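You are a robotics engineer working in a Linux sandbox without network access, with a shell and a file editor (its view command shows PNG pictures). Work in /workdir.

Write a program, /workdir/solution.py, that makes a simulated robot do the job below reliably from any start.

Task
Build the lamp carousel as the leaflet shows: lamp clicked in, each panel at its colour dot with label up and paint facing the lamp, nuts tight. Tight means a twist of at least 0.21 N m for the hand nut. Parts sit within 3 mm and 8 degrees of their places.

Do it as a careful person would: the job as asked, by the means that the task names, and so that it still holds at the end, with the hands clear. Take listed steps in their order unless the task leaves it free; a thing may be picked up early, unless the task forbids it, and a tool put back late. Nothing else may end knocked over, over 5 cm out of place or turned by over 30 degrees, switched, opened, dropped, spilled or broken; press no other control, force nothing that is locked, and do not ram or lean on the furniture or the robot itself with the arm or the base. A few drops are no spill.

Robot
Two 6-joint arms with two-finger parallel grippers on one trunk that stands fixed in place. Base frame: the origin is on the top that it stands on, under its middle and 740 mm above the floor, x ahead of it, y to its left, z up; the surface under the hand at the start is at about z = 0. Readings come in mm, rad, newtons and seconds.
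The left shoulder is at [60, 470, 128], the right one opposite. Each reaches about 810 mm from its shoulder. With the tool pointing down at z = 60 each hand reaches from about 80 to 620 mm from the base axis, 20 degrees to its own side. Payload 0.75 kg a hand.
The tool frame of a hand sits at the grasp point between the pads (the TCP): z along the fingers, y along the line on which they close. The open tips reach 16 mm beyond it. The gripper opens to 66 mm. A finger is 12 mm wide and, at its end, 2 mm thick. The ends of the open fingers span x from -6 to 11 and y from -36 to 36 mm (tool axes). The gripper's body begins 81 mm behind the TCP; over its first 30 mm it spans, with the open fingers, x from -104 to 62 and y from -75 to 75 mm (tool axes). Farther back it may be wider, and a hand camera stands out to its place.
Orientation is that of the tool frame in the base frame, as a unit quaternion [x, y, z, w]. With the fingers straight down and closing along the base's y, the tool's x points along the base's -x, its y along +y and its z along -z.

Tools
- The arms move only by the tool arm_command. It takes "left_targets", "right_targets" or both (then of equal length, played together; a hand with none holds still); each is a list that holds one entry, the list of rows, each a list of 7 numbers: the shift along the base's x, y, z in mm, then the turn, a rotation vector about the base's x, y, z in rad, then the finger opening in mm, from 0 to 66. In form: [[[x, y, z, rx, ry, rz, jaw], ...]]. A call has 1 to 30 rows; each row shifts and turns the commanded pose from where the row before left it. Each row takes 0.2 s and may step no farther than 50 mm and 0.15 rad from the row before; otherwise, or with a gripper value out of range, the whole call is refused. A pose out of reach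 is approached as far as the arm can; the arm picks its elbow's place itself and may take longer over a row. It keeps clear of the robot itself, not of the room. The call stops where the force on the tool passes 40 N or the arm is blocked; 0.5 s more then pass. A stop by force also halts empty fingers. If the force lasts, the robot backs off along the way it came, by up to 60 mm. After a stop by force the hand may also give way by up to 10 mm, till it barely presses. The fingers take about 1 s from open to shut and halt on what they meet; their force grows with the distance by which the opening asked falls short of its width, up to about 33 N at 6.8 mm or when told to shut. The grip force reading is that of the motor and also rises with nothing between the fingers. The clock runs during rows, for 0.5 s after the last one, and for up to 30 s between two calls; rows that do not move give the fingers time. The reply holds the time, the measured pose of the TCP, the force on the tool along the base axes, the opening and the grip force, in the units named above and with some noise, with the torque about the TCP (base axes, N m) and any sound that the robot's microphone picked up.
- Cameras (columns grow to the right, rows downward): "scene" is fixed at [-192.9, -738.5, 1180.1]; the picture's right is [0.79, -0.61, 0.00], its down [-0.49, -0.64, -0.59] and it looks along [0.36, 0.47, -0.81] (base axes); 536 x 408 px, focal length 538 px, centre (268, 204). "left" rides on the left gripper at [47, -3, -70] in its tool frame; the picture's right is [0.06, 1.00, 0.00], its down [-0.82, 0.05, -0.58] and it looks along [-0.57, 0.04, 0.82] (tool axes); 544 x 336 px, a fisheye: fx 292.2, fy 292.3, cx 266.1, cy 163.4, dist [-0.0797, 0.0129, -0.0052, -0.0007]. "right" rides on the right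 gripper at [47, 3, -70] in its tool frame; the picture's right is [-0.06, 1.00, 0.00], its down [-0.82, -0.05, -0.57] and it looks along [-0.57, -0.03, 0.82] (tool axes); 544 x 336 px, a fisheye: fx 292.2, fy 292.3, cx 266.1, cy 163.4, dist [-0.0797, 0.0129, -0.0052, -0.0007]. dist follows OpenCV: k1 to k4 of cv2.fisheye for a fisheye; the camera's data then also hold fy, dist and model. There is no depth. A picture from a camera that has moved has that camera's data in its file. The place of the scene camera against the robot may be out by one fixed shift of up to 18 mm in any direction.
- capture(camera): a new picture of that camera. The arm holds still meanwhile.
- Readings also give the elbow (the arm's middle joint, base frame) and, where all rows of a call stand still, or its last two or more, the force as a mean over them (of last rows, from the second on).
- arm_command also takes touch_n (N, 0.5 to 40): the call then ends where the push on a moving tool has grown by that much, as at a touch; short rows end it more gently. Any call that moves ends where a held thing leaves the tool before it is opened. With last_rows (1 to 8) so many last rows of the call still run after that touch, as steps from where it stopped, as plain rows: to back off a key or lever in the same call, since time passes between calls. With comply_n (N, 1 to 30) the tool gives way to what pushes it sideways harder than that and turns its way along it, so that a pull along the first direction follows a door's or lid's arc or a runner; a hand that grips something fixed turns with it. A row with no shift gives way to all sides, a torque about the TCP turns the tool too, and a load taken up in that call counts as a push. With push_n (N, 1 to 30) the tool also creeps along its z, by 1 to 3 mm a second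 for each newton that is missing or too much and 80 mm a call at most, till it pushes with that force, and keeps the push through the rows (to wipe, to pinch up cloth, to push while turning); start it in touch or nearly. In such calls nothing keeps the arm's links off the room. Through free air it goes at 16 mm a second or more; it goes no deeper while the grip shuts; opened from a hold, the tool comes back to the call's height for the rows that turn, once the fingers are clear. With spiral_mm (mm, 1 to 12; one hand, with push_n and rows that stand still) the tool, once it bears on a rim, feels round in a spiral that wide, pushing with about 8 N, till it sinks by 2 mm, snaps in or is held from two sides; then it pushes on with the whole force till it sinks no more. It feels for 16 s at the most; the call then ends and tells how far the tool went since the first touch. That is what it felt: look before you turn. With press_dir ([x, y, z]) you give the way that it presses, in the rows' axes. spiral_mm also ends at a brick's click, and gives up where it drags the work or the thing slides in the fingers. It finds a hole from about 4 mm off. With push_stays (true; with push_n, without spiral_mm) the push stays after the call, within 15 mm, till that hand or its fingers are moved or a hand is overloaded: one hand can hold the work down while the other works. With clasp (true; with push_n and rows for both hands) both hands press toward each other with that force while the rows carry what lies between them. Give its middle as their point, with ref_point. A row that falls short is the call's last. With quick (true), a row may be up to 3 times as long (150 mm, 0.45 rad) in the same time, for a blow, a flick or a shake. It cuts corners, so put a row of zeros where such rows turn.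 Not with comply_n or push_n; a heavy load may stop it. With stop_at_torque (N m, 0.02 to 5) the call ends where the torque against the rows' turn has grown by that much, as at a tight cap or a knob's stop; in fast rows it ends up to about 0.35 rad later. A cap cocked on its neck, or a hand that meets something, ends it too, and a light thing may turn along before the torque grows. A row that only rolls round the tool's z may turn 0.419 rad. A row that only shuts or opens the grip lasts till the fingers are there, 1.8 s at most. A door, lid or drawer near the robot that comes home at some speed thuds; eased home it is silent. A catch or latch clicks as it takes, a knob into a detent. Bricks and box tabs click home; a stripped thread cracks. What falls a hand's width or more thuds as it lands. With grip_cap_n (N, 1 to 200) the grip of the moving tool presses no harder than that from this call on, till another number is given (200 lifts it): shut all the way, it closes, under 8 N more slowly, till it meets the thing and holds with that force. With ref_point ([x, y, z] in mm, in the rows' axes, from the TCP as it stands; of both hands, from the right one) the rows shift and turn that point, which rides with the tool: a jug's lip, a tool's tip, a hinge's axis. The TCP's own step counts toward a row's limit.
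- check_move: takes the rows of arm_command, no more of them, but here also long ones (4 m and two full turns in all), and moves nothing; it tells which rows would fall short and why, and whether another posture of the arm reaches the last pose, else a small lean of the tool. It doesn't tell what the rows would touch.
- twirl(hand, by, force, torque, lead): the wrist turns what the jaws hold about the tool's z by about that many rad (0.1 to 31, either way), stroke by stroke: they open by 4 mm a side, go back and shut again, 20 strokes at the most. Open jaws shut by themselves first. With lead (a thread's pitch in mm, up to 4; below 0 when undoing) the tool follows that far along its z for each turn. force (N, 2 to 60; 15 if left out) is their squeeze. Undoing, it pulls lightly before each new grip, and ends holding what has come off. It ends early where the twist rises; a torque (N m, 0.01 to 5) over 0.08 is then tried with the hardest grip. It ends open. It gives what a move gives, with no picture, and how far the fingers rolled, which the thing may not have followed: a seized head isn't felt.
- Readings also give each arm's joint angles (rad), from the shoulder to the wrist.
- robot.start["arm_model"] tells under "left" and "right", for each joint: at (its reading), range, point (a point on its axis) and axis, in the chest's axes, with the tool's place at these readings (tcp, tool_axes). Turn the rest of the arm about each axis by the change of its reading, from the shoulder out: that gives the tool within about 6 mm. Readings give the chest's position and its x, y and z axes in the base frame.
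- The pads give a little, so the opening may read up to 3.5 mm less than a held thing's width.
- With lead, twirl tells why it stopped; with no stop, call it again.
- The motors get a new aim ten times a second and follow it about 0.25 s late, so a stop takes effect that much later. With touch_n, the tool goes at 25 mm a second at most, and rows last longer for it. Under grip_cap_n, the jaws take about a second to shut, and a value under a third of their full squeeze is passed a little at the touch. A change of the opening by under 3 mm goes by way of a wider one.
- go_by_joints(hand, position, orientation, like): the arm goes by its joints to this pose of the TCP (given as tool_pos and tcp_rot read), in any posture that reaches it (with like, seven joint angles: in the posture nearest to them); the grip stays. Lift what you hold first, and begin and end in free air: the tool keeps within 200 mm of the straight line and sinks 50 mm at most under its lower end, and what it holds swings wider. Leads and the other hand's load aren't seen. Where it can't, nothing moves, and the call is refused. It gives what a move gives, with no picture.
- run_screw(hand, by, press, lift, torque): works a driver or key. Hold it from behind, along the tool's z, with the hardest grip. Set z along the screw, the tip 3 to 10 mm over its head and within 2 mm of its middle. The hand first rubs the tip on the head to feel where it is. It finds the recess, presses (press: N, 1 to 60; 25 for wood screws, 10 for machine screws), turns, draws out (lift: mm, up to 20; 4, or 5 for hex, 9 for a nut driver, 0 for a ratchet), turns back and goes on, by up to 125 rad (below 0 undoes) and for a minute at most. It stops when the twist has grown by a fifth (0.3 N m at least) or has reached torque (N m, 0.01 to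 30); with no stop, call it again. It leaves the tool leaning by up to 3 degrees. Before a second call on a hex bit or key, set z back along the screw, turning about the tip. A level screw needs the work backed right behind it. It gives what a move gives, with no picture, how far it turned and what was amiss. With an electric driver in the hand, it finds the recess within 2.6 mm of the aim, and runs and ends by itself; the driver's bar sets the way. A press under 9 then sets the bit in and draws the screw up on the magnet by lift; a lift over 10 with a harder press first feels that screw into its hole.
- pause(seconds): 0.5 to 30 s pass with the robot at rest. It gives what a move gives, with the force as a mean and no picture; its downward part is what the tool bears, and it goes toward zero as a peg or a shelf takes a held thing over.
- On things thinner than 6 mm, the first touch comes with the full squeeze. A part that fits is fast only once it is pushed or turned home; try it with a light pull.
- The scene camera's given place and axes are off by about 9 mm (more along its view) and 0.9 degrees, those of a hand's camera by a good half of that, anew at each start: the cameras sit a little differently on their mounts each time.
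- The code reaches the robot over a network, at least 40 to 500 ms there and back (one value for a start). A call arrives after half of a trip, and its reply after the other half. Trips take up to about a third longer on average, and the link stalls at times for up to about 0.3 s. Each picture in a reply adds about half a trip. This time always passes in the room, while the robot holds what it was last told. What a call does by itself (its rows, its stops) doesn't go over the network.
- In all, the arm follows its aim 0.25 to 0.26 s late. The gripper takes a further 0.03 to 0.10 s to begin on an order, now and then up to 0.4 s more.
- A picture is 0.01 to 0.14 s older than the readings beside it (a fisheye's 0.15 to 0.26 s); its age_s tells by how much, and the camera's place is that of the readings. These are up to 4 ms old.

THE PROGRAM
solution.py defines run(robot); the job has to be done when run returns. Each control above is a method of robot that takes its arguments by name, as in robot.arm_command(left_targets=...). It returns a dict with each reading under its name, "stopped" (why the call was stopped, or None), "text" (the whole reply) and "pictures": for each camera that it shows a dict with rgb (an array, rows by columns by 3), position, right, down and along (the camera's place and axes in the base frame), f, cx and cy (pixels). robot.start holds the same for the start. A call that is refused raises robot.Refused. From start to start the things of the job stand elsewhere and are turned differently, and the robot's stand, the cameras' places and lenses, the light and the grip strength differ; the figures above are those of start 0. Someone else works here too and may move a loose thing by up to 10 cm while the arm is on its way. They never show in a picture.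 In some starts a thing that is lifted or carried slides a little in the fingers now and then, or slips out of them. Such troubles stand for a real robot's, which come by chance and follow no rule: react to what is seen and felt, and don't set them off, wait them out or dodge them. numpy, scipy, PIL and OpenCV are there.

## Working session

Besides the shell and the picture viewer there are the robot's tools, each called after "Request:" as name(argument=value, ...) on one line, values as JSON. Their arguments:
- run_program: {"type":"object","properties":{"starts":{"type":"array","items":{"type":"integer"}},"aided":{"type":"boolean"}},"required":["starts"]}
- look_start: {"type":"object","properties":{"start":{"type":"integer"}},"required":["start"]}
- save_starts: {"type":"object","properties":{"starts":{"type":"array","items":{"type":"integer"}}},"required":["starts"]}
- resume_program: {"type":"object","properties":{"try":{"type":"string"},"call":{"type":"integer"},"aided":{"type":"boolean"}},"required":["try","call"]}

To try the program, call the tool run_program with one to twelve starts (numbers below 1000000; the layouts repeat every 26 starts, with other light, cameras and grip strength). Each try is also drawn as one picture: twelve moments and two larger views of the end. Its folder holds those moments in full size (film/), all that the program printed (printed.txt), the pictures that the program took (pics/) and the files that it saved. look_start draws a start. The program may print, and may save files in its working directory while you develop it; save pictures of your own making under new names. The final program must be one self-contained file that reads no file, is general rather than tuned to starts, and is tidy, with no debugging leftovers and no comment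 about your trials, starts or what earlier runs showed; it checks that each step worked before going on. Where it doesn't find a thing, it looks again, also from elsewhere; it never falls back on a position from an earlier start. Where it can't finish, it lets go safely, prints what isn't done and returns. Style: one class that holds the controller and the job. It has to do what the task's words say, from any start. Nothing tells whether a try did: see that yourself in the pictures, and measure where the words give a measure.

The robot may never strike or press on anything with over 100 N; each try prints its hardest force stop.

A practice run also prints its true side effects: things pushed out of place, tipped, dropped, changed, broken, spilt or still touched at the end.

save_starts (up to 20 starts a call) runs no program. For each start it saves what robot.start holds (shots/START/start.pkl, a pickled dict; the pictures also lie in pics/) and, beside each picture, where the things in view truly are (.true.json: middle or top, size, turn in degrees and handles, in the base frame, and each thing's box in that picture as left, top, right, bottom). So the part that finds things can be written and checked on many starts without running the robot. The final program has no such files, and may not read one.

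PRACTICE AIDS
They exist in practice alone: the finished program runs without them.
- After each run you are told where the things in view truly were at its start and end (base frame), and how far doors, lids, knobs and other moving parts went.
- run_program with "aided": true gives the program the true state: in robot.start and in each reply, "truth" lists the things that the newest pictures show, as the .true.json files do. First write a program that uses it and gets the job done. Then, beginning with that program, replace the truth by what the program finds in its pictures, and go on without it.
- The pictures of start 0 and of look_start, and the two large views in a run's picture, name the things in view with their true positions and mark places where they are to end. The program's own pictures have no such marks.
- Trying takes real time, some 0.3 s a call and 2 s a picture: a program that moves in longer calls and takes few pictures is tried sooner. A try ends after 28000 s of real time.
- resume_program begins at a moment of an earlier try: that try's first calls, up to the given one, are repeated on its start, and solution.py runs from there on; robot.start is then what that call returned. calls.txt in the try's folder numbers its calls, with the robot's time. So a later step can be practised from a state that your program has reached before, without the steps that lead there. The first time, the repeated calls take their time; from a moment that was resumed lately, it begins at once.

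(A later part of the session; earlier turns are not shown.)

Request:
run_program(starts=[230,231,232,233,234,235,236,237,238,239,240,241])

```text
start 230: the program ran to its end; ended at 1773 s after 902 calls; force stops 0; side effects: none; picture: runs/031_start230/film.png
truly, at the start (base frame, mm): carousel base middle [263.0, -20.0, 77.0], turned 88.0 degrees; red exposure panel middle [174.0, 292.0, 68.0], turned -58.0 degrees; yellow exposure panel middle [77.0, 305.0, 68.0], turned -58.0 degrees; blue exposure panel middle [142.0, 199.0, 68.0], turned -58.0 degrees; orange exposure panel middle [207.0, 240.0, 68.0], turned -58.0 degrees; green exposure panel middle [113.0, 254.0, 68.0], turned -58.0 degrees; purple exposure panel middle [141.0, 345.0, 68.0], turned -58.0 degrees; narrow filter tube middle [385.0, -186.0, 57.0], turned -101.0 degrees; wide filter tube middle [183.0, -403.0, 57.0], turned 68.0 degrees; filter lid middle [395.0, -339.0, 9.0], turned 175.0 degrees; spacer tube middle [294.0, -274.0, 67.0], turned -90.0 degrees; spacer tube middle [294.0, -326.0, 67.0], turned -90.0 degrees; spacer tube middle [294.0, -378.0, 67.0], turned -90.0 degrees; top ring middle [467.0, 277.0, 17.0], turned -99.0 degrees; xenon lamp middle [294.0, -222.0, 69.0], turned -90.0 degrees; hand nut middle [206.0, -226.0, 8.0], turned 97.0 degrees
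truly, at the end (base frame, mm): carousel base middle [256.0, -22.0, 77.0], turned 93.0 degrees; red exposure panel middle [213.0, 44.0, 76.0], turned 33.0 degrees; yellow exposure panel middle [178.0, -26.0, 76.0], turned 93.0 degrees; blue exposure panel middle [220.0, -91.0, 76.0], turned 153.0 degrees; orange exposure panel middle [298.0, -88.0, 76.0], turned -147.0 degrees; green exposure panel middle [334.0, -18.0, 76.0], turned -87.0 degrees; purple exposure panel middle [292.0, 48.0, 76.0], turned -27.0 degrees; wide filter tube middle [255.0, -22.0, 73.0], turned -21.0 degrees; filter lid middle [256.0, -22.0, 132.0], turned 176.0 degrees; spacer tube middle [177.0, -72.0, 77.0], turned -101.0 degrees; spacer tube middle [250.0, 71.0, 77.0], turned -73.0 degrees; spacer tube middle [338.0, -63.0, 77.0], turned -59.0 degrees; top ring middle [255.0, -22.0, 141.0], turned -147.0 degrees; hand nut middle [338.0, -64.0, 152.0], turned 91.0 degrees; hand nut middle [251.0, 71.0, 152.0], turned -12.0 degrees; hand nut middle [178.0, -72.0, 152.0], turned 160.0 degrees
The carousel is built.
left to do [] calls 902 cpu 51

start 231: the program ran to its end; ended at 1715 s after 939 calls; force stops 0; side effects: none; picture: runs/031_start231/film.png
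truly, at the start (base frame, mm): carousel base middle [249.0, -20.0, 77.0], turned -86.0 degrees; red exposure panel middle [236.0, 273.0, 68.0], turned -95.0 degrees; yellow exposure panel middle [166.0, 341.0, 68.0], turned -95.0 degrees; blue exposure panel middle [155.0, 218.0, 68.0], turned -95.0 degrees; orange exposure panel middle [231.0, 211.0, 68.0], turned -95.0 degrees; green exposure panel middle [165.0, 279.0, 68.0], turned -95.0 degrees; purple exposure panel middle [242.0, 334.0, 68.0], turned -95.0 degrees; narrow filter tube middle [444.0, -347.0, 57.0], turned 150.0 degrees; wide filter tube middle [453.0, -97.0, 57.0], turned 65.0 degrees; filter lid middle [86.0, -190.0, 9.0], turned -109.0 degrees; spacer tube middle [368.0, -236.0, 67.0], turned -86.0 degrees; spacer tube middle [372.0, -288.0, 67.0], turned -86.0 degrees; spacer tube middle [376.0, -340.0, 67.0], turned -86.0 degrees; top ring middle [447.0, 316.0, 17.0], turned -91.0 degrees; xenon lamp middle [364.0, -184.0, 69.0], turned -86.0 degrees; hand nut middle [226.0, -177.0, 8.0], turned -64.0 degrees
truly, at the end (base frame, mm): carousel base middle [249.0, -22.0, 77.0], turned -85.0 degrees; red exposure panel middle [294.0, -85.0, 76.0], turned -145.0 degrees; yellow exposure panel middle [326.0, -15.0, 76.0], turned -85.0 degrees; blue exposure panel middle [281.0, 49.0, 76.0], turned -25.0 degrees; orange exposure panel middle [204.0, 42.0, 76.0], turned 35.0 degrees; green exposure panel middle [171.0, -28.0, 76.0], turned 95.0 degrees; purple exposure panel middle [216.0, -92.0, 76.0], turned 155.0 degrees; wide filter tube middle [249.0, -22.0, 73.0], turned 84.0 degrees; filter lid middle [249.0, -22.0, 132.0], turned -103.0 degrees; spacer tube middle [326.0, 32.0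, 77.0], turned -12.0 degrees; spacer tube middle [257.0, -114.0, 77.0], turned -110.0 degrees; spacer tube middle [165.0, 18.0, 77.0], turned -28.0 degrees; top ring middle [249.0, -21.0, 141.0], turned 155.0 degrees; hand nut middle [257.0, -115.0, 152.0], turned 34.0 degrees; hand nut middle [165.0, 18.0, 152.0], turned 142.0 degrees; hand nut middle [325.0, 31.0, 152.0], turned 145.0 degrees
The carousel is built.
left to do [] calls 939 cpu 57

start 232: the program ran to its end; ended at 1545 s after 906 calls; force stops 0; side effects: none; picture: runs/031_start232/film.png
truly, at the start (base frame, mm): carousel base middle [285.0, -100.0, 77.0], turned -90.0 degrees; red exposure panel middle [276.0, 156.0, 68.0], turned -100.0 degrees; yellow exposure panel middle [212.0, 230.0, 68.0], turned -100.0 degrees; blue exposure panel middle [191.0, 108.0, 68.0], turned -100.0 degrees; orange exposure panel middle [265.0, 95.0, 68.0], turned -100.0 degrees; green exposure panel middle [205.0, 168.0, 68.0], turned -100.0 degrees; purple exposure panel middle [287.0, 217.0, 68.0], turned -100.0 degrees; narrow filter tube middle [231.0, -534.0, 57.0], turned 9.0 degrees; wide filter tube middle [445.0, -229.0, 57.0], turned -79.0 degrees; filter lid middle [444.0, -339.0, 9.0], turned -18.0 degrees; spacer tube middle [333.0, -339.0, 67.0], turned -87.0 degrees; spacer tube middle [335.0, -391.0, 67.0], turned -87.0 degrees; spacer tube middle [338.0, -443.0, 67.0], turned -87.0 degrees; top ring middle [470.0, 220.0, 17.0], turned -108.0 degrees; xenon lamp middle [330.0, -288.0, 69.0], turned -87.0 degrees; hand nut middle [116.0, -246.0, 8.0], turned -129.0 degrees
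truly, at the end (base frame, mm): carousel base middle [287.0, -108.0, 77.0], turned -95.0 degrees; red exposure panel middle [321.0, -179.0, 76.0], turned -155.0 degrees; yellow exposure panel middle [365.0, -115.0, 76.0], turned -95.0 degrees; blue exposure panel middle [331.0, -44.0, 76.0], turned -35.0 degrees; orange exposure panel middle [254.0, -38.0, 76.0], turned 25.0 degrees; green exposure panel middle [210.0, -102.0, 76.0], turned 85.0 degrees; purple exposure panel middle [243.0, -172.0, 76.0], turned 145.0 degrees; wide filter tube middle [288.0, -108.0, 73.0], turned -52.0 degrees; filter lid middle [288.0, -108.0, 132.0], turned -36.0 degrees; spacer tube middle [211.0, -55.0, 77.0], turned -39.0 degrees; spacer tube middle [280.0, -201.0, 77.0], turned -131.0 degrees; spacer tube middle [372.0, -68.0, 77.0], turned 13.0 degrees; top ring middle [288.0, -108.0, 141.0], turned -94.0 degrees; hand nut middle [280.0, -201.0, 152.0], turned 169.0 degrees; hand nut middle [211.0, -56.0, 152.0], turned -138.0 degrees; hand nut middle [372.0, -69.0, 152.0], turned 40.0 degrees
The carousel is built.
left to do [] calls 906 cpu 51

start 233: the program ran to its end; ended at 1788 s after 1055 calls; force stops 0; side effects: none; picture: runs/031_start233/film.png
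truly, at the start (base frame, mm): carousel base middle [308.0, 32.0, 77.0], turned 90.0 degrees; red exposure panel middle [229.0, 298.0, 68.0], turned -73.0 degrees; yellow exposure panel middle [138.0, 336.0, 68.0], turned -73.0 degrees; blue exposure panel middle [174.0, 217.0, 68.0], turned -73.0 degrees; orange exposure panel middle [247.0, 239.0, 68.0], turned -73.0 degrees; green exposure panel middle [160.0, 278.0, 68.0], turned -73.0 degrees; purple exposure panel middle [211.0, 358.0, 68.0], turned -73.0 degrees; narrow filter tube middle [83.0, 60.0, 57.0], turned 116.0 degrees; wide filter tube middle [171.0, -191.0, 57.0], turned -90.0 degrees; filter lid middle [384.0, -132.0, 9.0], turned -130.0 degrees; spacer tube middle [268.0, -186.0, 67.0], turned -84.0 degrees; spacer tube middle [274.0, -238.0, 67.0], turned -84.0 degrees; spacer tube middle [280.0, -290.0, 67.0], turned -84.0 degrees; top ring middle [428.0, 341.0, 17.0], turned -95.0 degrees; xenon lamp middle [263.0, -134.0, 69.0], turned -84.0 degrees; hand nut middle [163.0, -43.0, 8.0], turned 157.0 degrees
truly, at the end (base frame, mm): carousel base middle [296.0, 28.0, 77.0], turned 96.0 degrees; yellow exposure panel middle [219.0, 19.0, 76.0], turned 97.0 degrees; blue exposure panel middle [266.0, -44.0, 76.0], turned 157.0 degrees; orange exposure panel middle [344.0, -38.0, 76.0], turned -144.0 degrees; green exposure panel middle [373.0, 36.0, 76.0], turned -84.0 degrees; wide filter tube middle [296.0, 28.0, 73.0], turned -100.0 degrees; filter lid middle [297.0, 29.0, 132.0], turned -138.0 degrees; spacer tube middle [286.0, 121.0, 77.0], turned -103.0 degrees; spacer tube middle [222.0, -26.0, 77.0], turned -98.0 degrees; spacer tube middle [382.0, -8.0, 77.0], turned -65.0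 degrees; top ring middle [296.0, 28.0, 141.0], turned -144.0 degrees; hand nut middle [286.0, 121.0, 152.0], turned -120.0 degrees; hand nut middle [382.0, -9.0, 152.0], turned 144.0 degrees; hand nut middle [222.0, -27.0, 152.0], turned 177.0 degrees; panel holder middle [192.0, 295.0, 12.0], turned -73.0 degrees; lamp stand middle [269.0, -215.0, 20.0], turned -84.0 degrees
The carousel is built.
left to do [] calls 1055 cpu 61

start 234: the program ran to its end; ended at 1854 s after 1040 calls; force stops 0; side effects: none; picture: runs/031_start234/film.png
truly, at the start (base frame, mm): carousel base middle [191.0, -5.0, 77.0], turned -92.0 degrees; red exposure panel middle [89.0, 270.0, 68.0], turned -57.0 degrees; yellow exposure panel middle [-9.0, 280.0, 68.0], turned -57.0 degrees; blue exposure panel middle [59.0, 176.0, 68.0], turned -57.0 degrees; orange exposure panel middle [123.0, 218.0, 68.0], turned -57.0 degrees; green exposure panel middle [29.0, 230.0, 68.0], turned -57.0 degrees; purple exposure panel middle [55.0, 321.0, 68.0], turned -57.0 degrees; narrow filter tube middle [191.0, -347.0, 57.0], turned 87.0 degrees; wide filter tube middle [349.0, -95.0, 57.0], turned -73.0 degrees; filter lid middle [183.0, -244.0, 9.0], turned 173.0 degrees; spacer tube middle [267.0, -244.0, 67.0], turned -81.0 degrees; spacer tube middle [275.0, -296.0, 67.0], turned -81.0 degrees; spacer tube middle [283.0, -347.0, 67.0], turned -81.0 degrees; top ring middle [323.0, 326.0, 17.0], turned -100.0 degrees; xenon lamp middle [259.0, -193.0, 69.0], turned -81.0 degrees; hand nut middle [-44.0, -100.0, 8.0], turned 111.0 degrees
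truly, at the end (base frame, mm): carousel base middle [190.0, -11.0, 77.0], turned -89.0 degrees; red exposure panel middle [230.0, -77.0, 76.0], turned -149.0 degrees; yellow exposure panel middle [268.0, -10.0, 76.0], turned -89.0 degrees; blue exposure panel middle [227.0, 58.0, 76.0], turned -29.0 degrees; orange exposure panel middle [150.0, 56.0, 76.0], turned 31.0 degrees; green exposure panel middle [112.0, -12.0, 76.0], turned 91.0 degrees; purple exposure panel middle [153.0, -79.0, 76.0], turned 151.0 degrees; wide filter tube middle [189.0, -11.0, 73.0], turned -36.0 degrees; filter lid middle [190.0, -10.0, 132.0], turned 177.0 degrees; spacer tube middle [108.0, 35.0, 77.0], turned -59.0 degrees; spacer tube middle [192.0, -103.0, 77.0], turned -20.0 degrees; spacer tube middle [270.0, 37.0, 77.0], turned 112.0 degrees; top ring middle [191.0, -11.0, 141.0], turned -89.0 degrees; xenon lamp middle [190.0, -11.0, 79.0], turned -59.0 degrees; hand nut middle [192.0, -104.0, 152.0], turned -75.0 degrees; hand nut middle [270.0, 37.0, 152.0], turned -15.0 degrees
Trying again: the spacer hasn't stayed in place.
The carousel is built.
left to do [] calls 1040 cpu 78

start 235: the program ran to its end; ended at 1738 s after 935 calls; force stops 0; side effects: none; picture: runs/031_start235/film.png
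truly, at the start (base frame, mm): carousel base middle [290.0, -11.0, 77.0], turned -91.0 degrees; red exposure panel middle [229.0, 256.0, 68.0], turned -129.0 degrees; yellow exposure panel middle [208.0, 352.0, 68.0], turned -129.0 degrees; blue exposure panel middle [131.0, 255.0, 68.0], turned -129.0 degrees; orange exposure panel middle [190.0, 207.0, 68.0], turned -129.0 degrees; green exposure panel middle [173.0, 301.0, 68.0], turned -129.0 degrees; purple exposure panel middle [268.0, 304.0, 68.0], turned -129.0 degrees; narrow filter tube middle [263.0, -201.0, 57.0], turned -64.0 degrees; wide filter tube middle [251.0, -349.0, 57.0], turned -101.0 degrees; filter lid middle [487.0, -387.0, 9.0], turned -151.0 degrees; spacer tube middle [351.0, -251.0, 67.0], turned -88.0 degrees; spacer tube middle [353.0, -303.0, 67.0], turned -88.0 degrees; spacer tube middle [355.0, -355.0, 67.0], turned -88.0 degrees; top ring middle [465.0, 264.0, 17.0], turned -90.0 degrees; xenon lamp middle [350.0, -199.0, 69.0], turned -88.0 degrees; hand nut middle [80.0, -122.0, 8.0], turned -7.0 degrees
truly, at the end (base frame, mm): carousel base middle [288.0, -15.0, 77.0], turned -90.0 degrees; red exposure panel middle [329.0, -82.0, 76.0], turned -150.0 degrees; yellow exposure panel middle [366.0, -14.0, 76.0], turned -89.0 degrees; blue exposure panel middle [327.0, 53.0, 76.0], turned -30.0 degrees; orange exposure panel middle [250.0, 52.0, 76.0], turned 30.0 degrees; green exposure panel middle [210.0, -15.0, 76.0], turned 90.0 degrees; purple exposure panel middle [249.0, -82.0, 76.0], turned 150.0 degrees; wide filter tube middle [289.0, -16.0, 73.0], turned -71.0 degrees; filter lid middle [289.0, -16.0, 132.0], turned -119.0 degrees; spacer tube middle [289.0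, -107.0, 77.0], turned -131.0 degrees; spacer tube middle [208.0, 32.0, 77.0], turned -39.0 degrees; spacer tube middle [369.0, 32.0, 77.0], turned -45.0 degrees; top ring middle [288.0, -15.0, 141.0], turned -89.0 degrees; xenon lamp middle [288.0, -15.0, 79.0], turned -75.0 degrees; hand nut middle [369.0, 32.0, 152.0], turned 8.0 degrees; hand nut middle [208.0, 31.0, 152.0], turned 28.0 degrees
The carousel is built.
left to do [] calls 935 cpu 59

start 236: the program ran to its end; ended at 1651 s after 885 calls; force stops 0; side effects: none; picture: runs/031_start236/film.png
truly, at the start (base frame, mm): carousel base middle [249.0, -23.0, 77.0], turned -90.0 degrees; red exposure panel middle [201.0, 270.0, 68.0], turned -88.0 degrees; yellow exposure panel middle [123.0, 330.0, 68.0], turned -88.0 degrees; blue exposure panel middle [127.0, 206.0, 68.0], turned -88.0 degrees; orange exposure panel middle [203.0, 208.0, 68.0], turned -88.0 degrees; green exposure panel middle [129.0, 268.0, 68.0], turned -88.0 degrees; purple exposure panel middle [199.0, 332.0, 68.0], turned -88.0 degrees; narrow filter tube middle [336.0, -173.0, 57.0], turned 106.0 degrees; wide filter tube middle [406.0, -88.0, 57.0], turned -145.0 degrees; filter lid middle [279.0, -283.0, 9.0], turned 179.0 degrees; spacer tube middle [425.0, -252.0, 67.0], turned -80.0 degrees; spacer tube middle [434.0, -303.0, 67.0], turned -80.0 degrees; spacer tube middle [443.0, -354.0, 67.0], turned -80.0 degrees; top ring middle [417.0, 346.0, 17.0], turned -102.0 degrees; xenon lamp middle [416.0, -200.0, 69.0], turned -80.0 degrees; hand nut middle [163.0, -186.0, 8.0], turned -154.0 degrees
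truly, at the end (base frame, mm): carousel base middle [248.0, -28.0, 77.0], turned -90.0 degrees; red exposure panel middle [287.0, -96.0, 76.0], turned -150.0 degrees; yellow exposure panel middle [327.0, -28.0, 76.0], turned -90.0 degrees; blue exposure panel middle [288.0, 40.0, 76.0], turned -29.0 degrees; orange exposure panel middle [209.0, 40.0, 76.0], turned 30.0 degrees; green exposure panel middle [170.0, -28.0, 76.0], turned 90.0 degrees; purple exposure panel middle [210.0, -95.0, 76.0], turned 150.0 degrees; wide filter tube middle [248.0, -28.0, 73.0], turned -131.0 degrees; filter lid middle [249.0, -27.0, 132.0], turned 133.0 degrees; spacer tube middle [330.0, 19.0, 77.0], turned 0.0 degrees; spacer tube middle [249.0, -120.0, 77.0], turned -115.0 degrees; spacer tube middle [168.0, 20.0, 77.0], turned -14.0 degrees; top ring middle [249.0, -28.0, 141.0], turned 150.0 degrees; xenon lamp middle [248.0, -28.0, 79.0], turned -60.0 degrees; hand nut middle [248.0, -121.0, 152.0], turned 48.0 degrees; hand nut middle [168.0, 19.0, 152.0], turned 94.0 degrees
The carousel is built.
left to do [] calls 885 cpu 51

start 237: the program ran to its end; ended at 1712 s after 919 calls; force stops 0; side effects: none; picture: runs/031_start237/film.png
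truly, at the start (base frame, mm): carousel base middle [270.0, -21.0, 77.0], turned -91.0 degrees; red exposure panel middle [227.0, 266.0, 68.0], turned -100.0 degrees; yellow exposure panel middle [163.0, 340.0, 68.0], turned -100.0 degrees; orange exposure panel middle [216.0, 205.0, 68.0], turned -100.0 degrees; green exposure panel middle [156.0, 279.0, 68.0], turned -100.0 degrees; purple exposure panel middle [237.0, 327.0, 68.0], turned -100.0 degrees; narrow filter tube middle [423.0, -118.0, 57.0], turned -43.0 degrees; wide filter tube middle [306.0, -277.0, 57.0], turned 88.0 degrees; filter lid middle [225.0, -426.0, 9.0], turned -52.0 degrees; spacer tube middle [388.0, -235.0, 67.0], turned -92.0 degrees; spacer tube middle [387.0, -287.0, 67.0], turned -92.0 degrees; spacer tube middle [385.0, -339.0, 67.0], turned -92.0 degrees; top ring middle [427.0, 294.0, 17.0], turned -94.0 degrees; xenon lamp middle [390.0, -183.0, 69.0], turned -92.0 degrees; hand nut middle [103.0, -131.0, 8.0], turned 21.0 degrees; hand nut middle [66.0, -242.0, 8.0], turned 174.0 degrees
truly, at the end (base frame, mm): carousel base middle [269.0, -24.0, 77.0], turned -90.0 degrees; red exposure panel middle [308.0, -92.0, 76.0], turned -149.0 degrees; yellow exposure panel middle [346.0, -23.0, 76.0], turned -90.0 degrees; blue exposure panel middle [308.0, 44.0, 76.0], turned -30.0 degrees; green exposure panel middle [191.0, -24.0, 76.0], turned 90.0 degrees; purple exposure panel middle [230.0, -92.0, 76.0], turned 150.0 degrees; wide filter tube middle [268.0, -24.0, 73.0], turned 106.0 degrees; filter lid middle [269.0, -24.0, 132.0], turned -66.0 degrees; spacer tube middle [350.0, 23.0, 77.0], turned -22.0 degrees; spacer tube middle [269.0, -117.0, 77.0], turned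 -112.0 degrees; spacer tube middle [188.0, 23.0, 77.0], turned -38.0 degrees; top ring middle [268.0, -24.0, 141.0], turned -90.0 degrees; xenon lamp middle [269.0, -24.0, 79.0], turned -75.0 degrees; hand nut middle [188.0, 22.0, 152.0], turned -100.0 degrees; hand nut middle [349.0, 23.0, 152.0], turned -175.0 degrees; hand nut middle [269.0, -117.0, 152.0], turned -146.0 degrees
The carousel is built.
left to do [] calls 919 cpu 52

start 238: the program ran to its end; ended at 1902 s after 967 calls; force stops 0; side effects: none; picture: runs/031_start238/film.png
truly, at the start (base frame, mm): carousel base middle [284.0, -12.0, 77.0], turned -87.0 degrees; red exposure panel middle [300.0, 245.0, 68.0], turned -85.0 degrees; yellow exposure panel middle [219.0, 300.0, 68.0], turned -85.0 degrees; blue exposure panel middle [230.0, 176.0, 68.0], turned -85.0 degrees; orange exposure panel middle [305.0, 183.0, 68.0], turned -85.0 degrees; green exposure panel middle [228.0, 238.0, 68.0], turned -85.0 degrees; purple exposure panel middle [295.0, 306.0, 68.0], turned -85.0 degrees; narrow filter tube middle [503.0, -396.0, 57.0], turned 52.0 degrees; wide filter tube middle [19.0, -104.0, 57.0], turned -175.0 degrees; filter lid middle [264.0, -417.0, 9.0], turned -137.0 degrees; spacer tube middle [343.0, -226.0, 67.0], turned -96.0 degrees; spacer tube middle [338.0, -278.0, 67.0], turned -96.0 degrees; spacer tube middle [333.0, -330.0, 67.0], turned -96.0 degrees; top ring middle [486.0, 298.0, 17.0], turned -85.0 degrees; xenon lamp middle [349.0, -175.0, 69.0], turned -96.0 degrees; hand nut middle [251.0, -166.0, 8.0], turned 15.0 degrees
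truly, at the end (base frame, mm): carousel base middle [284.0, -14.0, 77.0], turned -87.0 degrees; red exposure panel middle [326.0, -80.0, 76.0], turned -146.0 degrees; yellow exposure panel middle [362.0, -9.0, 76.0], turned -87.0 degrees; blue exposure panel middle [318.0, 56.0, 76.0], turned -26.0 degrees; orange exposure panel middle [241.0, 51.0, 76.0], turned 33.0 degrees; green exposure panel middle [206.0, -18.0, 76.0], turned 93.0 degrees; purple exposure panel middle [249.0, -84.0, 76.0], turned 153.0 degrees; wide filter tube middle [284.0, -14.0, 73.0], turned 173.0 degrees; filter lid middle [284.0, -14.0, 132.0], turned -136.0 degrees; spacer tube middle [289.0, -106.0, 77.0], turned -41.0 degrees; spacer tube middle [362.0, 37.0, 77.0], turned -18.0 degrees; spacer tube middle [201.0, 29.0, 77.0], turned -36.0 degrees; top ring middle [283.0, -14.0, 141.0], turned -86.0 degrees; xenon lamp middle [284.0, -14.0, 79.0], turned -71.0 degrees; hand nut middle [289.0, -107.0, 152.0], turned 100.0 degrees; hand nut middle [361.0, 37.0, 152.0], turned 84.0 degrees
Trying again: the lid isn't where it was.
The carousel is built.
left to do [] calls 967 cpu 59

start 239: the program ran to its end; ended at 1645 s after 920 calls; force stops 0; side effects: none; picture: runs/031_start239/film.png
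truly, at the start (base frame, mm): carousel base middle [267.0, -5.0, 77.0], turned -90.0 degrees; red exposure panel middle [216.0, 214.0, 68.0], turned -111.0 degrees; yellow exposure panel middle [167.0, 299.0, 68.0], turned -111.0 degrees; blue exposure panel middle [123.0, 184.0, 68.0], turned -111.0 degrees; orange exposure panel middle [194.0, 156.0, 68.0], turned -111.0 degrees; green exposure panel middle [149.0, 240.0, 68.0], turned -111.0 degrees; purple exposure panel middle [238.0, 272.0, 68.0], turned -111.0 degrees; narrow filter tube middle [281.0, -237.0, 57.0], turned -72.0 degrees; wide filter tube middle [38.0, -105.0, 57.0], turned 124.0 degrees; filter lid middle [441.0, -241.0, 9.0], turned 1.0 degrees; spacer tube middle [361.0, -256.0, 67.0], turned -90.0 degrees; spacer tube middle [361.0, -308.0, 67.0], turned -90.0 degrees; spacer tube middle [361.0, -360.0, 67.0], turned -90.0 degrees; top ring middle [436.0, 313.0, 17.0], turned -85.0 degrees; xenon lamp middle [360.0, -204.0, 69.0], turned -90.0 degrees; hand nut middle [120.0, -131.0, 8.0], turned 179.0 degrees
truly, at the end (base frame, mm): carousel base middle [266.0, -6.0, 77.0], turned -90.0 degrees; red exposure panel middle [306.0, -73.0, 76.0], turned -150.0 degrees; yellow exposure panel middle [344.0, -6.0, 76.0], turned -90.0 degrees; blue exposure panel middle [305.0, 62.0, 76.0], turned -30.0 degrees; orange exposure panel middle [228.0, 62.0, 76.0], turned 30.0 degrees; green exposure panel middle [189.0, -6.0, 76.0], turned 90.0 degrees; purple exposure panel middle [227.0, -74.0, 76.0], turned 150.0 degrees; wide filter tube middle [266.0, -5.0, 73.0], turned 94.0 degrees; filter lid middle [267.0, -6.0, 132.0], turned 47.0 degrees; spacer tube middle [266.0, -99.0,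 77.0], turned -23.0 degrees; spacer tube middle [348.0, 40.0, 77.0], turned 1.0 degrees; spacer tube middle [186.0, 41.0, 77.0], turned -32.0 degrees; top ring middle [266.0, -6.0, 141.0], turned -90.0 degrees; xenon lamp middle [266.0, -6.0, 79.0], turned -75.0 degrees; hand nut middle [266.0, -99.0, 152.0], turned 122.0 degrees; hand nut middle [186.0, 41.0, 152.0], turned 32.0 degrees
The carousel is built.
left to do [] calls 920 cpu 56

start 240: the program ran to its end; ended at 2346 s after 1124 calls; force stops 0; side effects: none; picture: runs/031_start240/film.png
truly, at the start (base frame, mm): carousel base middle [237.0, 39.0, 77.0], turned -2.0 degrees; red exposure panel middle [168.0, 277.0, 68.0], turned -80.0 degrees; yellow exposure panel middle [83.0, 326.0, 68.0], turned -80.0 degrees; blue exposure panel middle [104.0, 203.0, 68.0], turned -80.0 degrees; orange exposure panel middle [179.0, 216.0, 68.0], turned -80.0 degrees; green exposure panel middle [97.0, 265.0, 68.0], turned -80.0 degrees; purple exposure panel middle [157.0, 339.0, 68.0], turned -80.0 degrees; narrow filter tube middle [395.0, -88.0, 57.0], turned 103.0 degrees; wide filter tube middle [225.0, -281.0, 57.0], turned 172.0 degrees; filter lid middle [397.0, -224.0, 9.0], turned 74.0 degrees; spacer tube middle [301.0, -185.0, 67.0], turned -88.0 degrees; spacer tube middle [303.0, -237.0, 67.0], turned -88.0 degrees; spacer tube middle [304.0, -289.0, 67.0], turned -88.0 degrees; top ring middle [415.0, 366.0, 17.0], turned -94.0 degrees; xenon lamp middle [299.0, -134.0, 69.0], turned -88.0 degrees; hand nut middle [159.0, -114.0, 8.0], turned 127.0 degrees
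truly, at the end (base frame, mm): carousel base middle [235.0, 45.0, 77.0], turned 2.0 degrees; red exposure panel middle [302.0, 86.0, 76.0], turned -59.0 degrees; yellow exposure panel middle [234.0, 124.0, 76.0], turned 1.0 degrees; blue exposure panel middle [167.0, 83.0, 76.0], turned 61.0 degrees; orange exposure panel middle [168.0, 5.0, 76.0], turned 121.0 degrees; green exposure panel middle [238.0, -33.0, 76.0], turned -178.0 degrees; purple exposure panel middle [304.0, 9.0, 76.0], turned -118.0 degrees; wide filter tube middle [236.0, 45.0, 73.0], turned -141.0 degrees; filter lid middle [235.0, 45.0, 132.0], turned 136.0 degrees; spacer tube middle [191.0, -36.0, 77.0], turned -74.0 degrees; spacer tube middle [328.0, 48.0, 77.0], turned -78.0 degrees; spacer tube middle [187.0, 125.0, 77.0], turned -96.0 degrees; top ring middle [235.0, 45.0, 141.0], turned -118.0 degrees; hand nut middle [328.0, 48.0, 152.0], turned -178.0 degrees; hand nut middle [191.0, -36.0, 152.0], turned 17.0 degrees; hand nut middle [186.0, 125.0, 152.0], turned -151.0 degrees
Trying again: something is in the way of the left hand.
Trying again: something is in the way of the right hand.
Trying again: the base isn't where it was.
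The carousel is built.
left to do [] calls 1124 cpu 67

start 241: the program ran to its end; ended at 1840 s after 989 calls; force stops 0; side effects: none; picture: runs/031_start241/film.png
truly, at the start (base frame, mm): carousel base middle [210.0, -27.0, 77.0], turned -92.0 degrees; red exposure panel middle [201.0, 256.0, 68.0], turned -104.0 degrees; yellow exposure panel middle [142.0, 335.0, 68.0], turned -104.0 degrees; blue exposure panel middle [112.0, 215.0, 68.0], turned -104.0 degrees; orange exposure panel middle [185.0, 196.0, 68.0], turned -104.0 degrees; green exposure panel middle [131.0, 274.0, 68.0], turned -104.0 degrees; purple exposure panel middle [216.0, 316.0, 68.0], turned -104.0 degrees; narrow filter tube middle [221.0, -192.0, 57.0], turned 15.0 degrees; wide filter tube middle [413.0, -42.0, 57.0], turned 135.0 degrees; filter lid middle [461.0, -351.0, 9.0], turned 148.0 degrees; spacer tube middle [370.0, -229.0, 67.0], turned -90.0 degrees; spacer tube middle [370.0, -281.0, 67.0], turned -90.0 degrees; spacer tube middle [370.0, -333.0, 67.0], turned -90.0 degrees; top ring middle [405.0, 282.0, 17.0], turned -94.0 degrees; xenon lamp middle [370.0, -177.0, 69.0], turned -90.0 degrees; hand nut middle [293.0, -255.0, 8.0], turned -115.0 degrees
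truly, at the end (base frame, mm): carousel base middle [211.0, -39.0, 77.0], turned -95.0 degrees; red exposure panel middle [244.0, -110.0, 76.0], turned -155.0 degrees; yellow exposure panel middle [289.0, -46.0, 76.0], turned -95.0 degrees; blue exposure panel middle [256.0, 25.0, 76.0], turned -35.0 degrees; orange exposure panel middle [178.0, 32.0, 76.0], turned 25.0 degrees; green exposure panel middle [133.0, -32.0, 76.0], turned 86.0 degrees; purple exposure panel middle [166.0, -104.0, 76.0], turned 145.0 degrees; wide filter tube middle [211.0, -40.0, 73.0], turned 159.0 degrees; filter lid middle [211.0, -39.0, 132.0], turned -173.0 degrees; spacer tube middle [135.0, 15.0, 77.0], turned -40.0 degrees; spacer tube middle [203.0, -132.0, 77.0], turned -118.0 degrees; spacer tube middle [296.0, 0.0, 77.0], turned -9.0 degrees; top ring middle [211.0, -39.0, 141.0], turned -95.0 degrees; hand nut middle [135.0, 14.0, 152.0], turned -90.0 degrees; hand nut middle [202.0, -132.0, 152.0], turned 134.0 degrees; hand nut middle [295.0, 0.0, 152.0], turned 169.0 degrees
Trying again: the right arm has no free way.
Trying again: the nut isn't where it was.
The carousel is built.
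left to do [] calls 989 cpu 58
```

```bash
cd /workdir; ls runs/031_start240 runs/031_start240/film; for s in 234 240 241; do echo == $s; grep -n "MISHAP\|===\|STRAIGHTEN" runs/031_start$s/dev.txt | cut -c1-130; done
```

```text
runs/031_start240:
calls.txt
dev.txt
film
film.png
fr.pkl
log.pkl
ov
pics
printed.txt
solution.py
st
start.pkl

runs/031_start240/film:
00_0s.png
01_56s.png
02_110s.png
03_209s.png
04_335s.png
05_527s.png
06_778s.png
07_964s.png
08_1193s.png
09_1545s.png
10_1907s.png
11_2346s.png
== 234
152:[28 69s cpu7] === lamp right merit 1.0 lean 0 final [  0.   0. 101.]
197:[54 108s cpu8] === narrow tube right merit 0.981 lean 8 final [  0.   0. 100.]
268:[101 186s cpu11] === wide tube right merit 0.98 lean 8 final [  0.   0. 100.]
337:[144 245s cpu13] === lid right merit 0.399 lean 0 final [ 0.  0. 12.]
382:[170 284s cpu15] === blue panel left merit 0.98 lean 0 final [  0. -10. 108.]
438:[203 326s cpu16] === yellow panel left merit 0.965 lean 0 final [  0.  10. 108.]
494:[240 381s cpu19] === red panel left merit 0.269 lean 32 final [  0. -10. 108.]
581:[288 452s cpu22] STRAIGHTEN red panel right 0.975 lean 0
622:[313 498s cpu24] STRAIGHTEN red panel right 0.976 lean 0
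645:[329 518s cpu25] === orange panel left merit 0.899 lean 0 final [  0. -10. 108.]
724:[372 573s cpu26] === green panel left merit 0.831 lean 0 final [  0.  10. 108.]
778:[407 628s cpu29] === purple panel left merit 0.711 lean 10 final [  0. -10. 108.]
837:[442 687s cpu33] === spacer right merit 0.321 lean 32 final [  0.   0. 106.]
921:[485 759s cpu36] MISHAP the spacer hasn't stayed in place
1171:[528 883s cpu51] === spacer right merit 0.593 lean 105 rescue [ 0.  0. 61.]
1236:[572 948s cpu54] === spacer right merit 0.522 lean 16 final [  0.  -0. 106.]
1288:[604 999s cpu55] === spacer right merit 0.536 lean 16 final [  0.   0. 106.]
1346:[637 1049s cpu57] STRAIGHTEN yellow panel right 0.991 lean 0
1403:[662 1095s cpu61] === ring left merit 0.605 lean 0 final [-82.1 -22.   -2. ]
1449:[693 1137s cpu65] === nut right merit 0.094 lean 0 relay [-0. -1. 11.]
1481:[715 1178s cpu67] === nut left merit 0.175 lean 0 final [ 0.26 -0.97 11.  ]
1611:[827 1412s cpu71] === nut right merit 0.261 lean 4 final [-0.26 -0.97 11.  ]
1719:[931 1628s cpu75] === nut right merit 0.456 lean 0 final [ 0.97  0.26 11.  ]
== 240
138:[24 65s cpu7] === lamp right merit 0.98 lean 8 final [  0.   0. 101.]
196:[54 113s cpu8] === narrow tube right merit 0.833 lean 24 final [  0.  -0. 100.]
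271:[105 216s cpu12] === wide tube right merit 0.832 lean 24 final [  0.  -0. 100.]
341:[151 305s cpu15] === lid right merit 0.353 lean 8 final [-0. -0. 12.]
381:[177 348s cpu16] === blue panel left merit 0.839 lean 0 final [  0. -10. 108.]
406:[195 386s cpu17] MISHAP something is in the way of the left hand
507:[238 486s cpu20] === blue panel left merit 0.856 lean 0 final [  0.  10. 108.]
558:[270 546s cpu22] === yellow panel left merit 0.966 lean 0 final [  0. -10. 108.]
619:[308 616s cpu24] STRAIGHTEN yellow panel left 0.933 lean 0
648:[327 653s cpu25] === red panel left merit 0.997 lean 0 final [  0. -10. 108.]
702:[360 705s cpu27] === orange panel left merit 0.507 lean 20 final [  0. -10. 108.]
765:[401 784s cpu29] === green panel left merit 0.714 lean 10 final [  0.   0. 108.]
819:[434 844s cpu31] STRAIGHTEN green panel right 0.922 lean 0
841:[453 889s cpu32] === purple panel left merit 0.936 lean 8 final [  0.   0. 108.]
903:[492 957s cpu35] === spacer right merit 0.256 lean 40 final [ -0.   0. 106.]
927:[512 1008s cpu37] MISHAP something is in the way of the right hand
1056:[571 1135s cpu41] === spacer right merit 0.32 lean 32 final [  0.   0. 106.]
1113:[609 1203s cpu43] === spacer right merit 0.523 lean 16 final [  0.   0. 106.]
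1174:[646 1265s cpu44] STRAIGHTEN yellow panel left 0.931 lean 0
1225:[672 1323s cpu47] STRAIGHTEN purple panel right 0.98 lean 8
1256:[692 1359s cpu48] === ring left merit 0.613 lean 0 final [22.  82.1 -2. ]
1303:[722 1408s cpu52] === nut right merit 0.154 lean 0 relay [-0.5  -0.87 11.  ]
1330:[742 1448s cpu53] === nut left merit 0.488 lean 0 final [-0.5  -0.87 11.  ]
1436:[846 1697s cpu58] === nut right merit 0.13 lean 0 relay [ 0.87  0.5  11.  ]
1463:[866 1736s cpu58] === nut left merit 0.359 lean 0 final [ 0.87  0.5  11.  ]
1492:[888 1787s cpu60] MISHAP the base isn't where it was
1637:[997 2064s cpu65] === nut right merit 0.11 lean 12 relay [-0.5   0.87 11.  ]
1662:[1016 2103s cpu65] === nut right merit 0.498 lean 0 final [-0.5   0.87 11.  ]
== 241
144:[26 69s cpu7] === lamp right merit 1.0 lean 0 final [  0.   0. 101.]
190:[53 104s cpu8] === narrow tube right merit 0.98 lean 8 final [ -0.   0. 100.]
258:[96 174s cpu11] === wide tube right merit 0.98 lean 8 final [  0.   0. 100.]
334:[146 265s cpu14] === lid right merit 0.394 lean 0 final [ 0.  0. 12.]
374:[171 308s cpu15] === blue panel left merit 0.984 lean 0 final [  0. -10. 108.]
438:[213 374s cpu18] === yellow panel left merit 0.906 lean 8 final [  0.  10. 108.]
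497:[247 429s cpu20] === red panel left merit 0.485 lean 0 relay [  0.   0. 108.]
546:[283 490s cpu22] === red panel right merit 0.807 lean 0 final [  0. -10. 108.]
606:[322 554s cpu24] === orange panel left merit 0.896 lean 0 final [  0. -10. 108.]
663:[359 611s cpu25] === green panel left merit 0.813 lean 0 final [  0.   0. 108.]
718:[394 674s cpu27] === purple panel left merit 0.656 lean 20 final [  0. -10. 108.]
774:[426 723s cpu30] === spacer right merit 0.385 lean 24 final [  0.   0. 106.]
828:[462 782s cpu32] === spacer right merit 0.524 lean 0 final [  0.   0. 106.]
874:[490 827s cpu33] === spacer right merit 0.571 lean 16 final [  0.  -0. 106.]
974:[539 911s cpu37] === ring left merit 0.602 lean 0 final [22.  82.1 -2. ]
1016:[568 958s cpu41] === nut right merit 0.148 lean 4 final [-0.87 -0.5  11.  ]
1057:[591 999s cpu43] MISHAP the right arm has no free way
1243:[717 1274s cpu48] === nut right merit 0.473 lean 0 final [-0.5  -0.87 11.  ]
1378:[836 1510s cpu51] === nut right merit 0.496 lean 0 final [ 0.26 -0.97 11.  ]
1382:[838 1515s cpu51] MISHAP the nut isn't where it was
1452:[865 1581s cpu55] === nut right merit 0.081 lean 24 relay [ 0.97  0.26 11.  ]
1475:[884 1619s cpu55] === nut right merit 0.267 lean 0 final [ 1. -0. 11.]
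```

View /workdir/runs/031_start240/film.png

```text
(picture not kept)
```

```bash
cd /workdir && sed -n 381,412p runs/031_start240/dev.txt | cut -c1-190; echo ......; sed -n 903,935p runs/031_start240/dev.txt | cut -c1-190; echo .....; sed -n 1476,1496p runs/031_start240/dev.txt | cut -c1-190
```

```text
[177 348s cpu16] === blue panel left merit 0.839 lean 0 final [  0. -10. 108.]
[178 353s cpu16] travel r [ 250. -370.  290.] q [ 0.51 -0.46  1.79 -0.03  1.79 -0.06] miss [ 1.2  0.  -2.8] [-0.1  0.2 -0.1] 
[179 356s cpu16] travel l [101. 192. 171.] q [-1.4  -0.23  2.01 -0.02  1.34 -0.03] miss [-0.6  0.8  1. ] [ 0.1  0.3 -0.1] 
[180 356s cpu17]   l sees panel rack n30 sh0.94 sur0.8 [-0.2 -1.1 -0.1] [-0.1  0.  -0. ] sg [1.2 1.2 0.8] [0.2 0.2 0.2]
[180 356s cpu17]   l sees blue panel n30 sh0.81 sur1.3 [-0.2  0.1  0. ] [-0.  -1.9  0.1] sg [0.8 0.9 0.8] [0.6 1.7 0.9]
[181 358s cpu17] travel l [ 96. 191. 171.] q [-1.45 -0.24  2.01  0.01  1.34 -0.08] miss [0.  0.8 0.2] [ 0.1 -0.  -0.1] 
[182 358s cpu17]   l sees panel rack n30 sh0.99 sur0.1 [-0.2 -0.1 -0. ] [-0.  0. -0.] sg [0.5 0.6 0.8] [0.2 0.2 0.2]
[182 358s cpu17]   l sees blue panel n30 sh0.93 sur0.2 [ 0.   0.1 -0. ] [-0.   0.   0.1] sg [0.7 0.8 0.7] [0.4 0.4 0.2]
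[183 361s cpu17] slide l [ -0.1   0.5 -22.6] miss [-0.  -0.8  0.7]
[184 362s cpu17] slide l [  0.5   0.9 -15.7] miss [-0.5  0.3  0.6]
[185 364s cpu17] slide l [ 0.7 -0.3 -7.6] miss [ 0.4 -0.  -0.7]
[186 365s cpu17] jaw l 0.0 -> 2.0 32.3
[187 367s cpu17] slide l [ 0.   0.  31.5] miss [ 0.2  0.1 -1.1]
[188 367s cpu17]   l sees blue panel n51 sh0.58 sur10.9 [-1.2  0.2 -0.4] [ 0.2  0.3 -0.1] sg [0.4 1.7 1. ] [0.8 0.2 0.2]
[188 367s cpu17]   l sees blue panel n51 sh0.70 sur12.3 [-1.2  5.7 -2.7] [ 3.1  0.3 -0.3] sg [0.4 1.7 1. ] [0.8 0.2 0.2]
[190 376s cpu17] travel l [171.  91. 165.] q [-1.29  0.15  1.59 -0.    1.4  -2.32] miss [ 1.3  0.6 -1.6] [0.3 0.3 0.2] 
[191 376s cpu17]   l sees base n76 sh0.94 sur2.3 [ 0.3  0.4 -0.6] [ 0.2 -0.2 -0. ] sg [0.9 0.9 0.8] [0.2 0.2 0.2]
[191 376s cpu17]   l sees blue panel n51 sh0.56 sur2.3 [ 0.  -1.   0.2] [-0.7 -0.   0. ] sg [0.2 1.5 0.5] [0.7 0.1 0.1]
[191 376s cpu17]   l sees blue panel n51 sh0.67 sur5.2 [0.2 9.  2.3] [ 5.  -0.1 -0.2] sg [0.2 1.5 0.5] [0.7 0.1 0.1]
[192 382s cpu17] travel r [268. -55. 153.] q [ 0.89  0.35  1.45  0.54  1.34 -1.73] miss [ 2.4 -1.2  0.9] [0.1 0.2 0.4] 
[193 382s cpu17]   r sees base n188 sh0.77 sur5.3 [1.6 0.3 0.4] [-0.2 -0.1 -0. ] sg [1.  1.  0.8] [0.2 0.2 0.2]
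[193 382s cpu17]   r sees blue panel n68 sh0.21 sur1.6 [ 0.1 -1.3 -0.6] [-0.8  0.  -0. ] sg [0.4 1.5 0.7] [0.7 0.2 0.2]
[193 382s cpu17]   r sees blue panel n68 sh0.67 sur8.6 [  0.2 -13.4  -3.8] [-8.1  0.  -0.1] sg [0.4 1.5 0.7] [0.7 0.2 0.2]
[194 385s cpu17] travel l [173.  95. 156.] q [-1.21  0.08  1.69 -0.13  1.26 -2.22] miss [ 1.6 -1.7 -6.4] [0.6 0.6 0.1] 
[195 386s cpu17] slide l [-1.4  3.2 -6.7] miss [ 0.9 -3.6  6.9]
[195 386s cpu17] MISHAP something is in the way of the left hand
[196 394s cpu17] travel l [250. 370. 290.] q [-0.49 -0.44  1.79 -0.01  1.77 -0.01] miss [ 0.  -1.7 -0.5] [-0.   0.1  0.2] 
[197 399s cpu17] travel r [ 250. -370.  290.] q [ 0.51 -0.46  1.8  -0.04  1.77 -0.06] miss [-1.3 -0.4  0.3] [ 0.1 -0.1 -0. ] 
[198 403s cpu17] travel r [ 230. -430.  330.] q [ 0.44 -0.52  1.72 -0.21  1.99 -1.26] miss [ 0.6  0.6 -0.1] [ 0.2 -0.1  0.1] 
[200 408s cpu18] travel r [ 120. -300.  330.] q [ 1.2  -0.48  1.69  0.03  1.97  0.8 ] miss [-2.2  0.9  1.5] [ 0.  -0.1 -0.1] 
[202 411s cpu18] travel r [ 300. -180.  330.] q [ 0.9   0.13  1.06 -0.04  1.93 -0.39] miss [-0.1  1.   0.5] [ 0.1 -0.   0. ] 
[204 416s cpu18] travel r [ 330. -260.  330.] q [ 0.78 -0.05  1.29 -0.21  1.82 -1.96] miss [ 0.1  1.5 -1.5] [0.3 0.  0.1] 
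......
[492 957s cpu35] === spacer right merit 0.256 lean 40 final [ -0.   0. 106.]
[493 964s cpu35] travel l [250. 370. 290.] q [-0.48 -0.44  1.79 -0.01  1.77  0.01] miss [ 0.1  1.2 -1.5] [0.  0.1 0.3] 
[494 970s cpu35] travel r [ 287. -318.  155.] q [ 0.25 -0.57  2.49  0.66  0.82 -1.28] miss [-0.1 -0.6  1. ] [ 0.1  0.2 -0.1] 
[495 970s cpu35]   r sees lamp rack n38 sh0.97 sur0.2 [ 0.4 -0.1  0. ] [-0.  -0.1 -0. ] sg [1.1 1.  0.9] [0.2 0.2 0.2]
[495 970s cpu35]   r sees spacer n44 sh0.99 sur0.2 [ 0.2  0.  -0.1] [0.  0.2 0. ] sg [0.6 0.9 0.7] [0.6 0.6 0.1]
[496 972s cpu35] slide r [  7.   12.4 -17.2] miss [-0.3 -0.6 -0.7]
[497 974s cpu35] slide r [  4.7   9.2 -10.8] miss [ 1.1  0.6 -1.1]
[498 975s cpu35] slide r [ 0.9  3.4 -4.3] miss [ 1.4 -0.3 -0.3]
[499 976s cpu35] slide r [-1.4  0.3  0.3] miss [-1.  -0.  -0.6]
[500 978s cpu35] slide r [1.  0.  0.6] miss [-0.7  0.8 -0.9]
[501 980s cpu35] slide r [ 0.7 -0.8  0.9] miss [-0.2  0.2 -0.2]
[502 981s cpu35] jaw r 0.0 -> 11.9 33.3
[503 983s cpu35] slide r [ 0.  0. 42.] miss [-0.9 -0.5  1.1]
[504 983s cpu35]   r sees spacer n33 sh0.73 sur0.1 [ 0.4 -0.2  0. ] [-0.  -0.2  0. ] sg [1.4 1.6 1. ] [0.8 0.7 1.7]
[505 989s cpu36] travel r [185. 119. 281.] q [ 1.46  0.5   0.84 -0.32  1.17  0.4 ] miss [1.9 0.7 0.8] [-0.2  0.1 -0.1] 
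[506 989s cpu36]   r no view of base
[506 989s cpu36]   r sees spacer n33 sh0.73 sur1.8 [ 0.3 -0.2 -0. ] [-0.1 -0.1  0. ] sg [1.  1.4 1. ] [0.6 0.4 1.7]
[507 995s cpu36] travel l [ 64. 233. 158.] q [-2.32 -0.42  2.54  1.    1.34 -2.12] miss [ 0.8 -0.9 -0.7] [-0.2  0.1  0. ] 
[508 995s cpu36]   l sees base n145 sh0.79 sur0.8 [-0.2 -0.3  0.8] [-0.   0.   0.1] sg [1.1 1.1 1.2] [0.2 0.2 0.2]
[508 995s cpu36]   l sees spacer n65 sh0.78 sur0.5 [-0.7 -1.  -0.1] [-0.1  0.1 -0. ] sg [1.3 1.7 1.3] [0.6 0.4 1.7]
[510 1006s cpu37] travel l [279. 242. 208.] q [-0.46 -0.03  1.8  -0.6   1.61  1.97] miss [-1.8  1.3  0.3] [-0.1  0.  -0.1] 
[511 1006s cpu37]   l sees base n111 sh0.79 sur1.6 [ 0.4 -0.8  0.6] [-0.1  0.1  0.1] sg [1.  1.2 1. ] [0.2 0.2 0.2]
[511 1006s cpu37]   l sees spacer n66 sh0.76 sur5.9 [-0.1  0.5  1.6] [-0.1  0.   0. ] sg [0.8 0.8 0.7] [0.2 0.2 1.7]
[512 1008s cpu37] slide r [ 2.4 -0.7 -7.8] miss [-2.4  1.9  7.7]
[512 1008s cpu37] MISHAP something is in the way of the right hand
[513 1013s cpu37] travel l [250. 370. 290.] q [-0.49 -0.44  1.78 -0.01  1.77 -0.  ] miss [-0.5 -0.3 -2.9] [-0.2 -0.2  0.3] 
[514 1018s cpu37] travel r [ 250. -370.  290.] q [ 0.52 -0.46  1.81 -0.04  1.77 -0.05] miss [-0.2 -0.2  0.1] [ 0.1 -0.   0. ] 
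[515 1022s cpu37] travel l [230. 430. 330.] q [-0.43 -0.5   1.71  0.17  1.98  1.19] miss [-0.3 -0.9 -0.3] [-0.3  0.1 -0.3] 
[517 1027s cpu37] travel l [120. 300. 330.] q [-1.14 -0.48  1.69 -0.09  1.98 -0.84] miss [ 0.4 -0.9  0.7] [-0.   0.2 -0.1] 
[519 1031s cpu37] travel l [300. 180. 330.] q [-0.88  0.14  1.04 -0.02  1.94  0.32] miss [-0.8 -1.2 -0.2] [ 0.  -0.  -0.2] 
[521 1036s cpu37] travel l [330. 260. 330.] q [-0.76 -0.04  1.27  0.16  1.82  1.9 ] miss [-0.3 -0.2 -1.1] [-0.2  0.  -0.1] 
[523 1042s cpu37] travel l [250. 370. 290.] q [-0.48 -0.44  1.79 -0.01  1.77  0.  ] miss [0.3 0.4 0. ] [-0.1 -0.1  0.3] 
[523 1042s cpu37]   l sees base n157 sh0.87 sur1.8 [ 0.9 -0.1  0.4] [-0.  0.  0.] sg [1.3 1.7 1.4] [0.2 0.2 0.2]
.....
[882 1778s cpu59]   l sees base n22 sh0.86 sur1.0 [-0.3  1.6  0. ] [ 0.1 -0.  -0.4] sg [2.  3.1 0.8] [0.2 0.2 2.1]
[882 1778s cpu59]   l sees ring n39 sh0.98 sur3.3 [ 0.4 -0.5  0.2] [ 0.2  0.1 -0.2] sg [0.4 0.6 0.8] [0.2 0.2 0.3]
[882 1778s cpu59]   l sees nut n34 sh0.96 sur0.1 [-0.  -0.  -0.1] [ 0.  -0.1  0.1] sg [0.6 0.4 1.1] [0.6 0.6 0.4]
[883 1783s cpu59] travel r [ 373. -137.  195.] q [ 0.5   0.19  1.67  0.86  1.22 -1.73] miss [0.8 1.2 0.8] [-0.2  0.1  0.1] 
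[884 1785s cpu59] jaw r 66.0 -> 66.0 0.0
[885 1785s cpu60]   r sees base n40 sh0.60 sur1.7 [ 1.   0.1 -0.5] [-0.1 -0.  -0. ] sg [1.2 1.2 1. ] [0.2 0.2 0.3]
[885 1785s cpu60]   r sees base n40 sh0.69 sur5.1 [ 3.5  2.1 -2.1] [-0.2  0.1 -0. ] sg [1.2 1.2 1. ] [0.2 0.2 0.3]
[885 1785s cpu60]   r sees ring n112 sh0.88 sur2.2 [ 0.3 -0.3  0.7] [0.1 0.1 0. ] sg [0.6 0.6 0.6] [0.2 0.2 0.2]
[885 1785s cpu60]   r sees nut n48 sh0.52 sur0.7 [0.2 0.1 0.8] [-0.1  0.   0. ] sg [0.7 0.5 1.1] [0.6 0.5 0.4]
[885 1785s cpu60]   r sees nut n48 sh0.52 sur0.1 [0.1 0.  0.8] [-0.1  0.1 -0. ] sg [0.7 0.5 1.1] [0.6 0.5 0.4]
[886 1787s cpu60] slide l [ -0.4  -2.3 -10.1] miss [ 0.2 -0.1  1.2]
[887 1787s cpu60]   l sees base n22 sh0.77 sur0.3 [-0.1 -0.1 -0.1] [-0.  -0.   0.1] sg [0.5 0.5 0.5] [0.1 0.1 0.2]
[887 1787s cpu60]   l sees ring n35 sh0.97 sur0.3 [0.1 0.1 0.1] [0.  0.1 0. ] sg [0.3 0.4 0.4] [0.1 0.2 0.2]
[887 1787s cpu60]   l sees nut n34 sh0.89 sur0.3 [ 0.  0. -0.] [-0.  -0.2 -0. ] sg [0.3 0.2 0.4] [0.5 0.5 0.3]
[888 1787s cpu60]   r sees base n40 sh0.44 sur0.4 [ 0.  -0.1 -0.2] [-0.  0.  0.] sg [0.5 0.4 0.4] [0.1 0.1 0.2]
[888 1787s cpu60]   r sees base n40 sh0.52 sur3.1 [ 2.1  1.8 -0.6] [-0.   0.   0.3] sg [0.5 0.4 0.4] [0.1 0.1 0.2]
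[888 1787s cpu60] MISHAP the base isn't where it was
[889 1790s cpu60] slide l [ 0.  0. 35.] miss [-0.8  0.9  0.2]
[890 1794s cpu60] travel l [250. 370. 290.] q [-0.49 -0.45  1.8  -0.01  1.77 -0.01] miss [ 1.8 -1.5  0.5] [ 0.   0.3 -0.1] 
[891 1798s cpu60] travel r [ 250. -370.  290.] q [ 0.52 -0.46  1.8  -0.04  1.77 -0.05] miss [-0.6  0.  -0.8] [ 0.1 -0.3 -0.3] 
[892 1802s cpu60] travel r [ 230. -430.  330.] q [ 0.45 -0.52  1.72 -0.21  1.99 -1.26] miss [ 0.9 -0.5  0. ] [0.1 0.1 0.2] 
```

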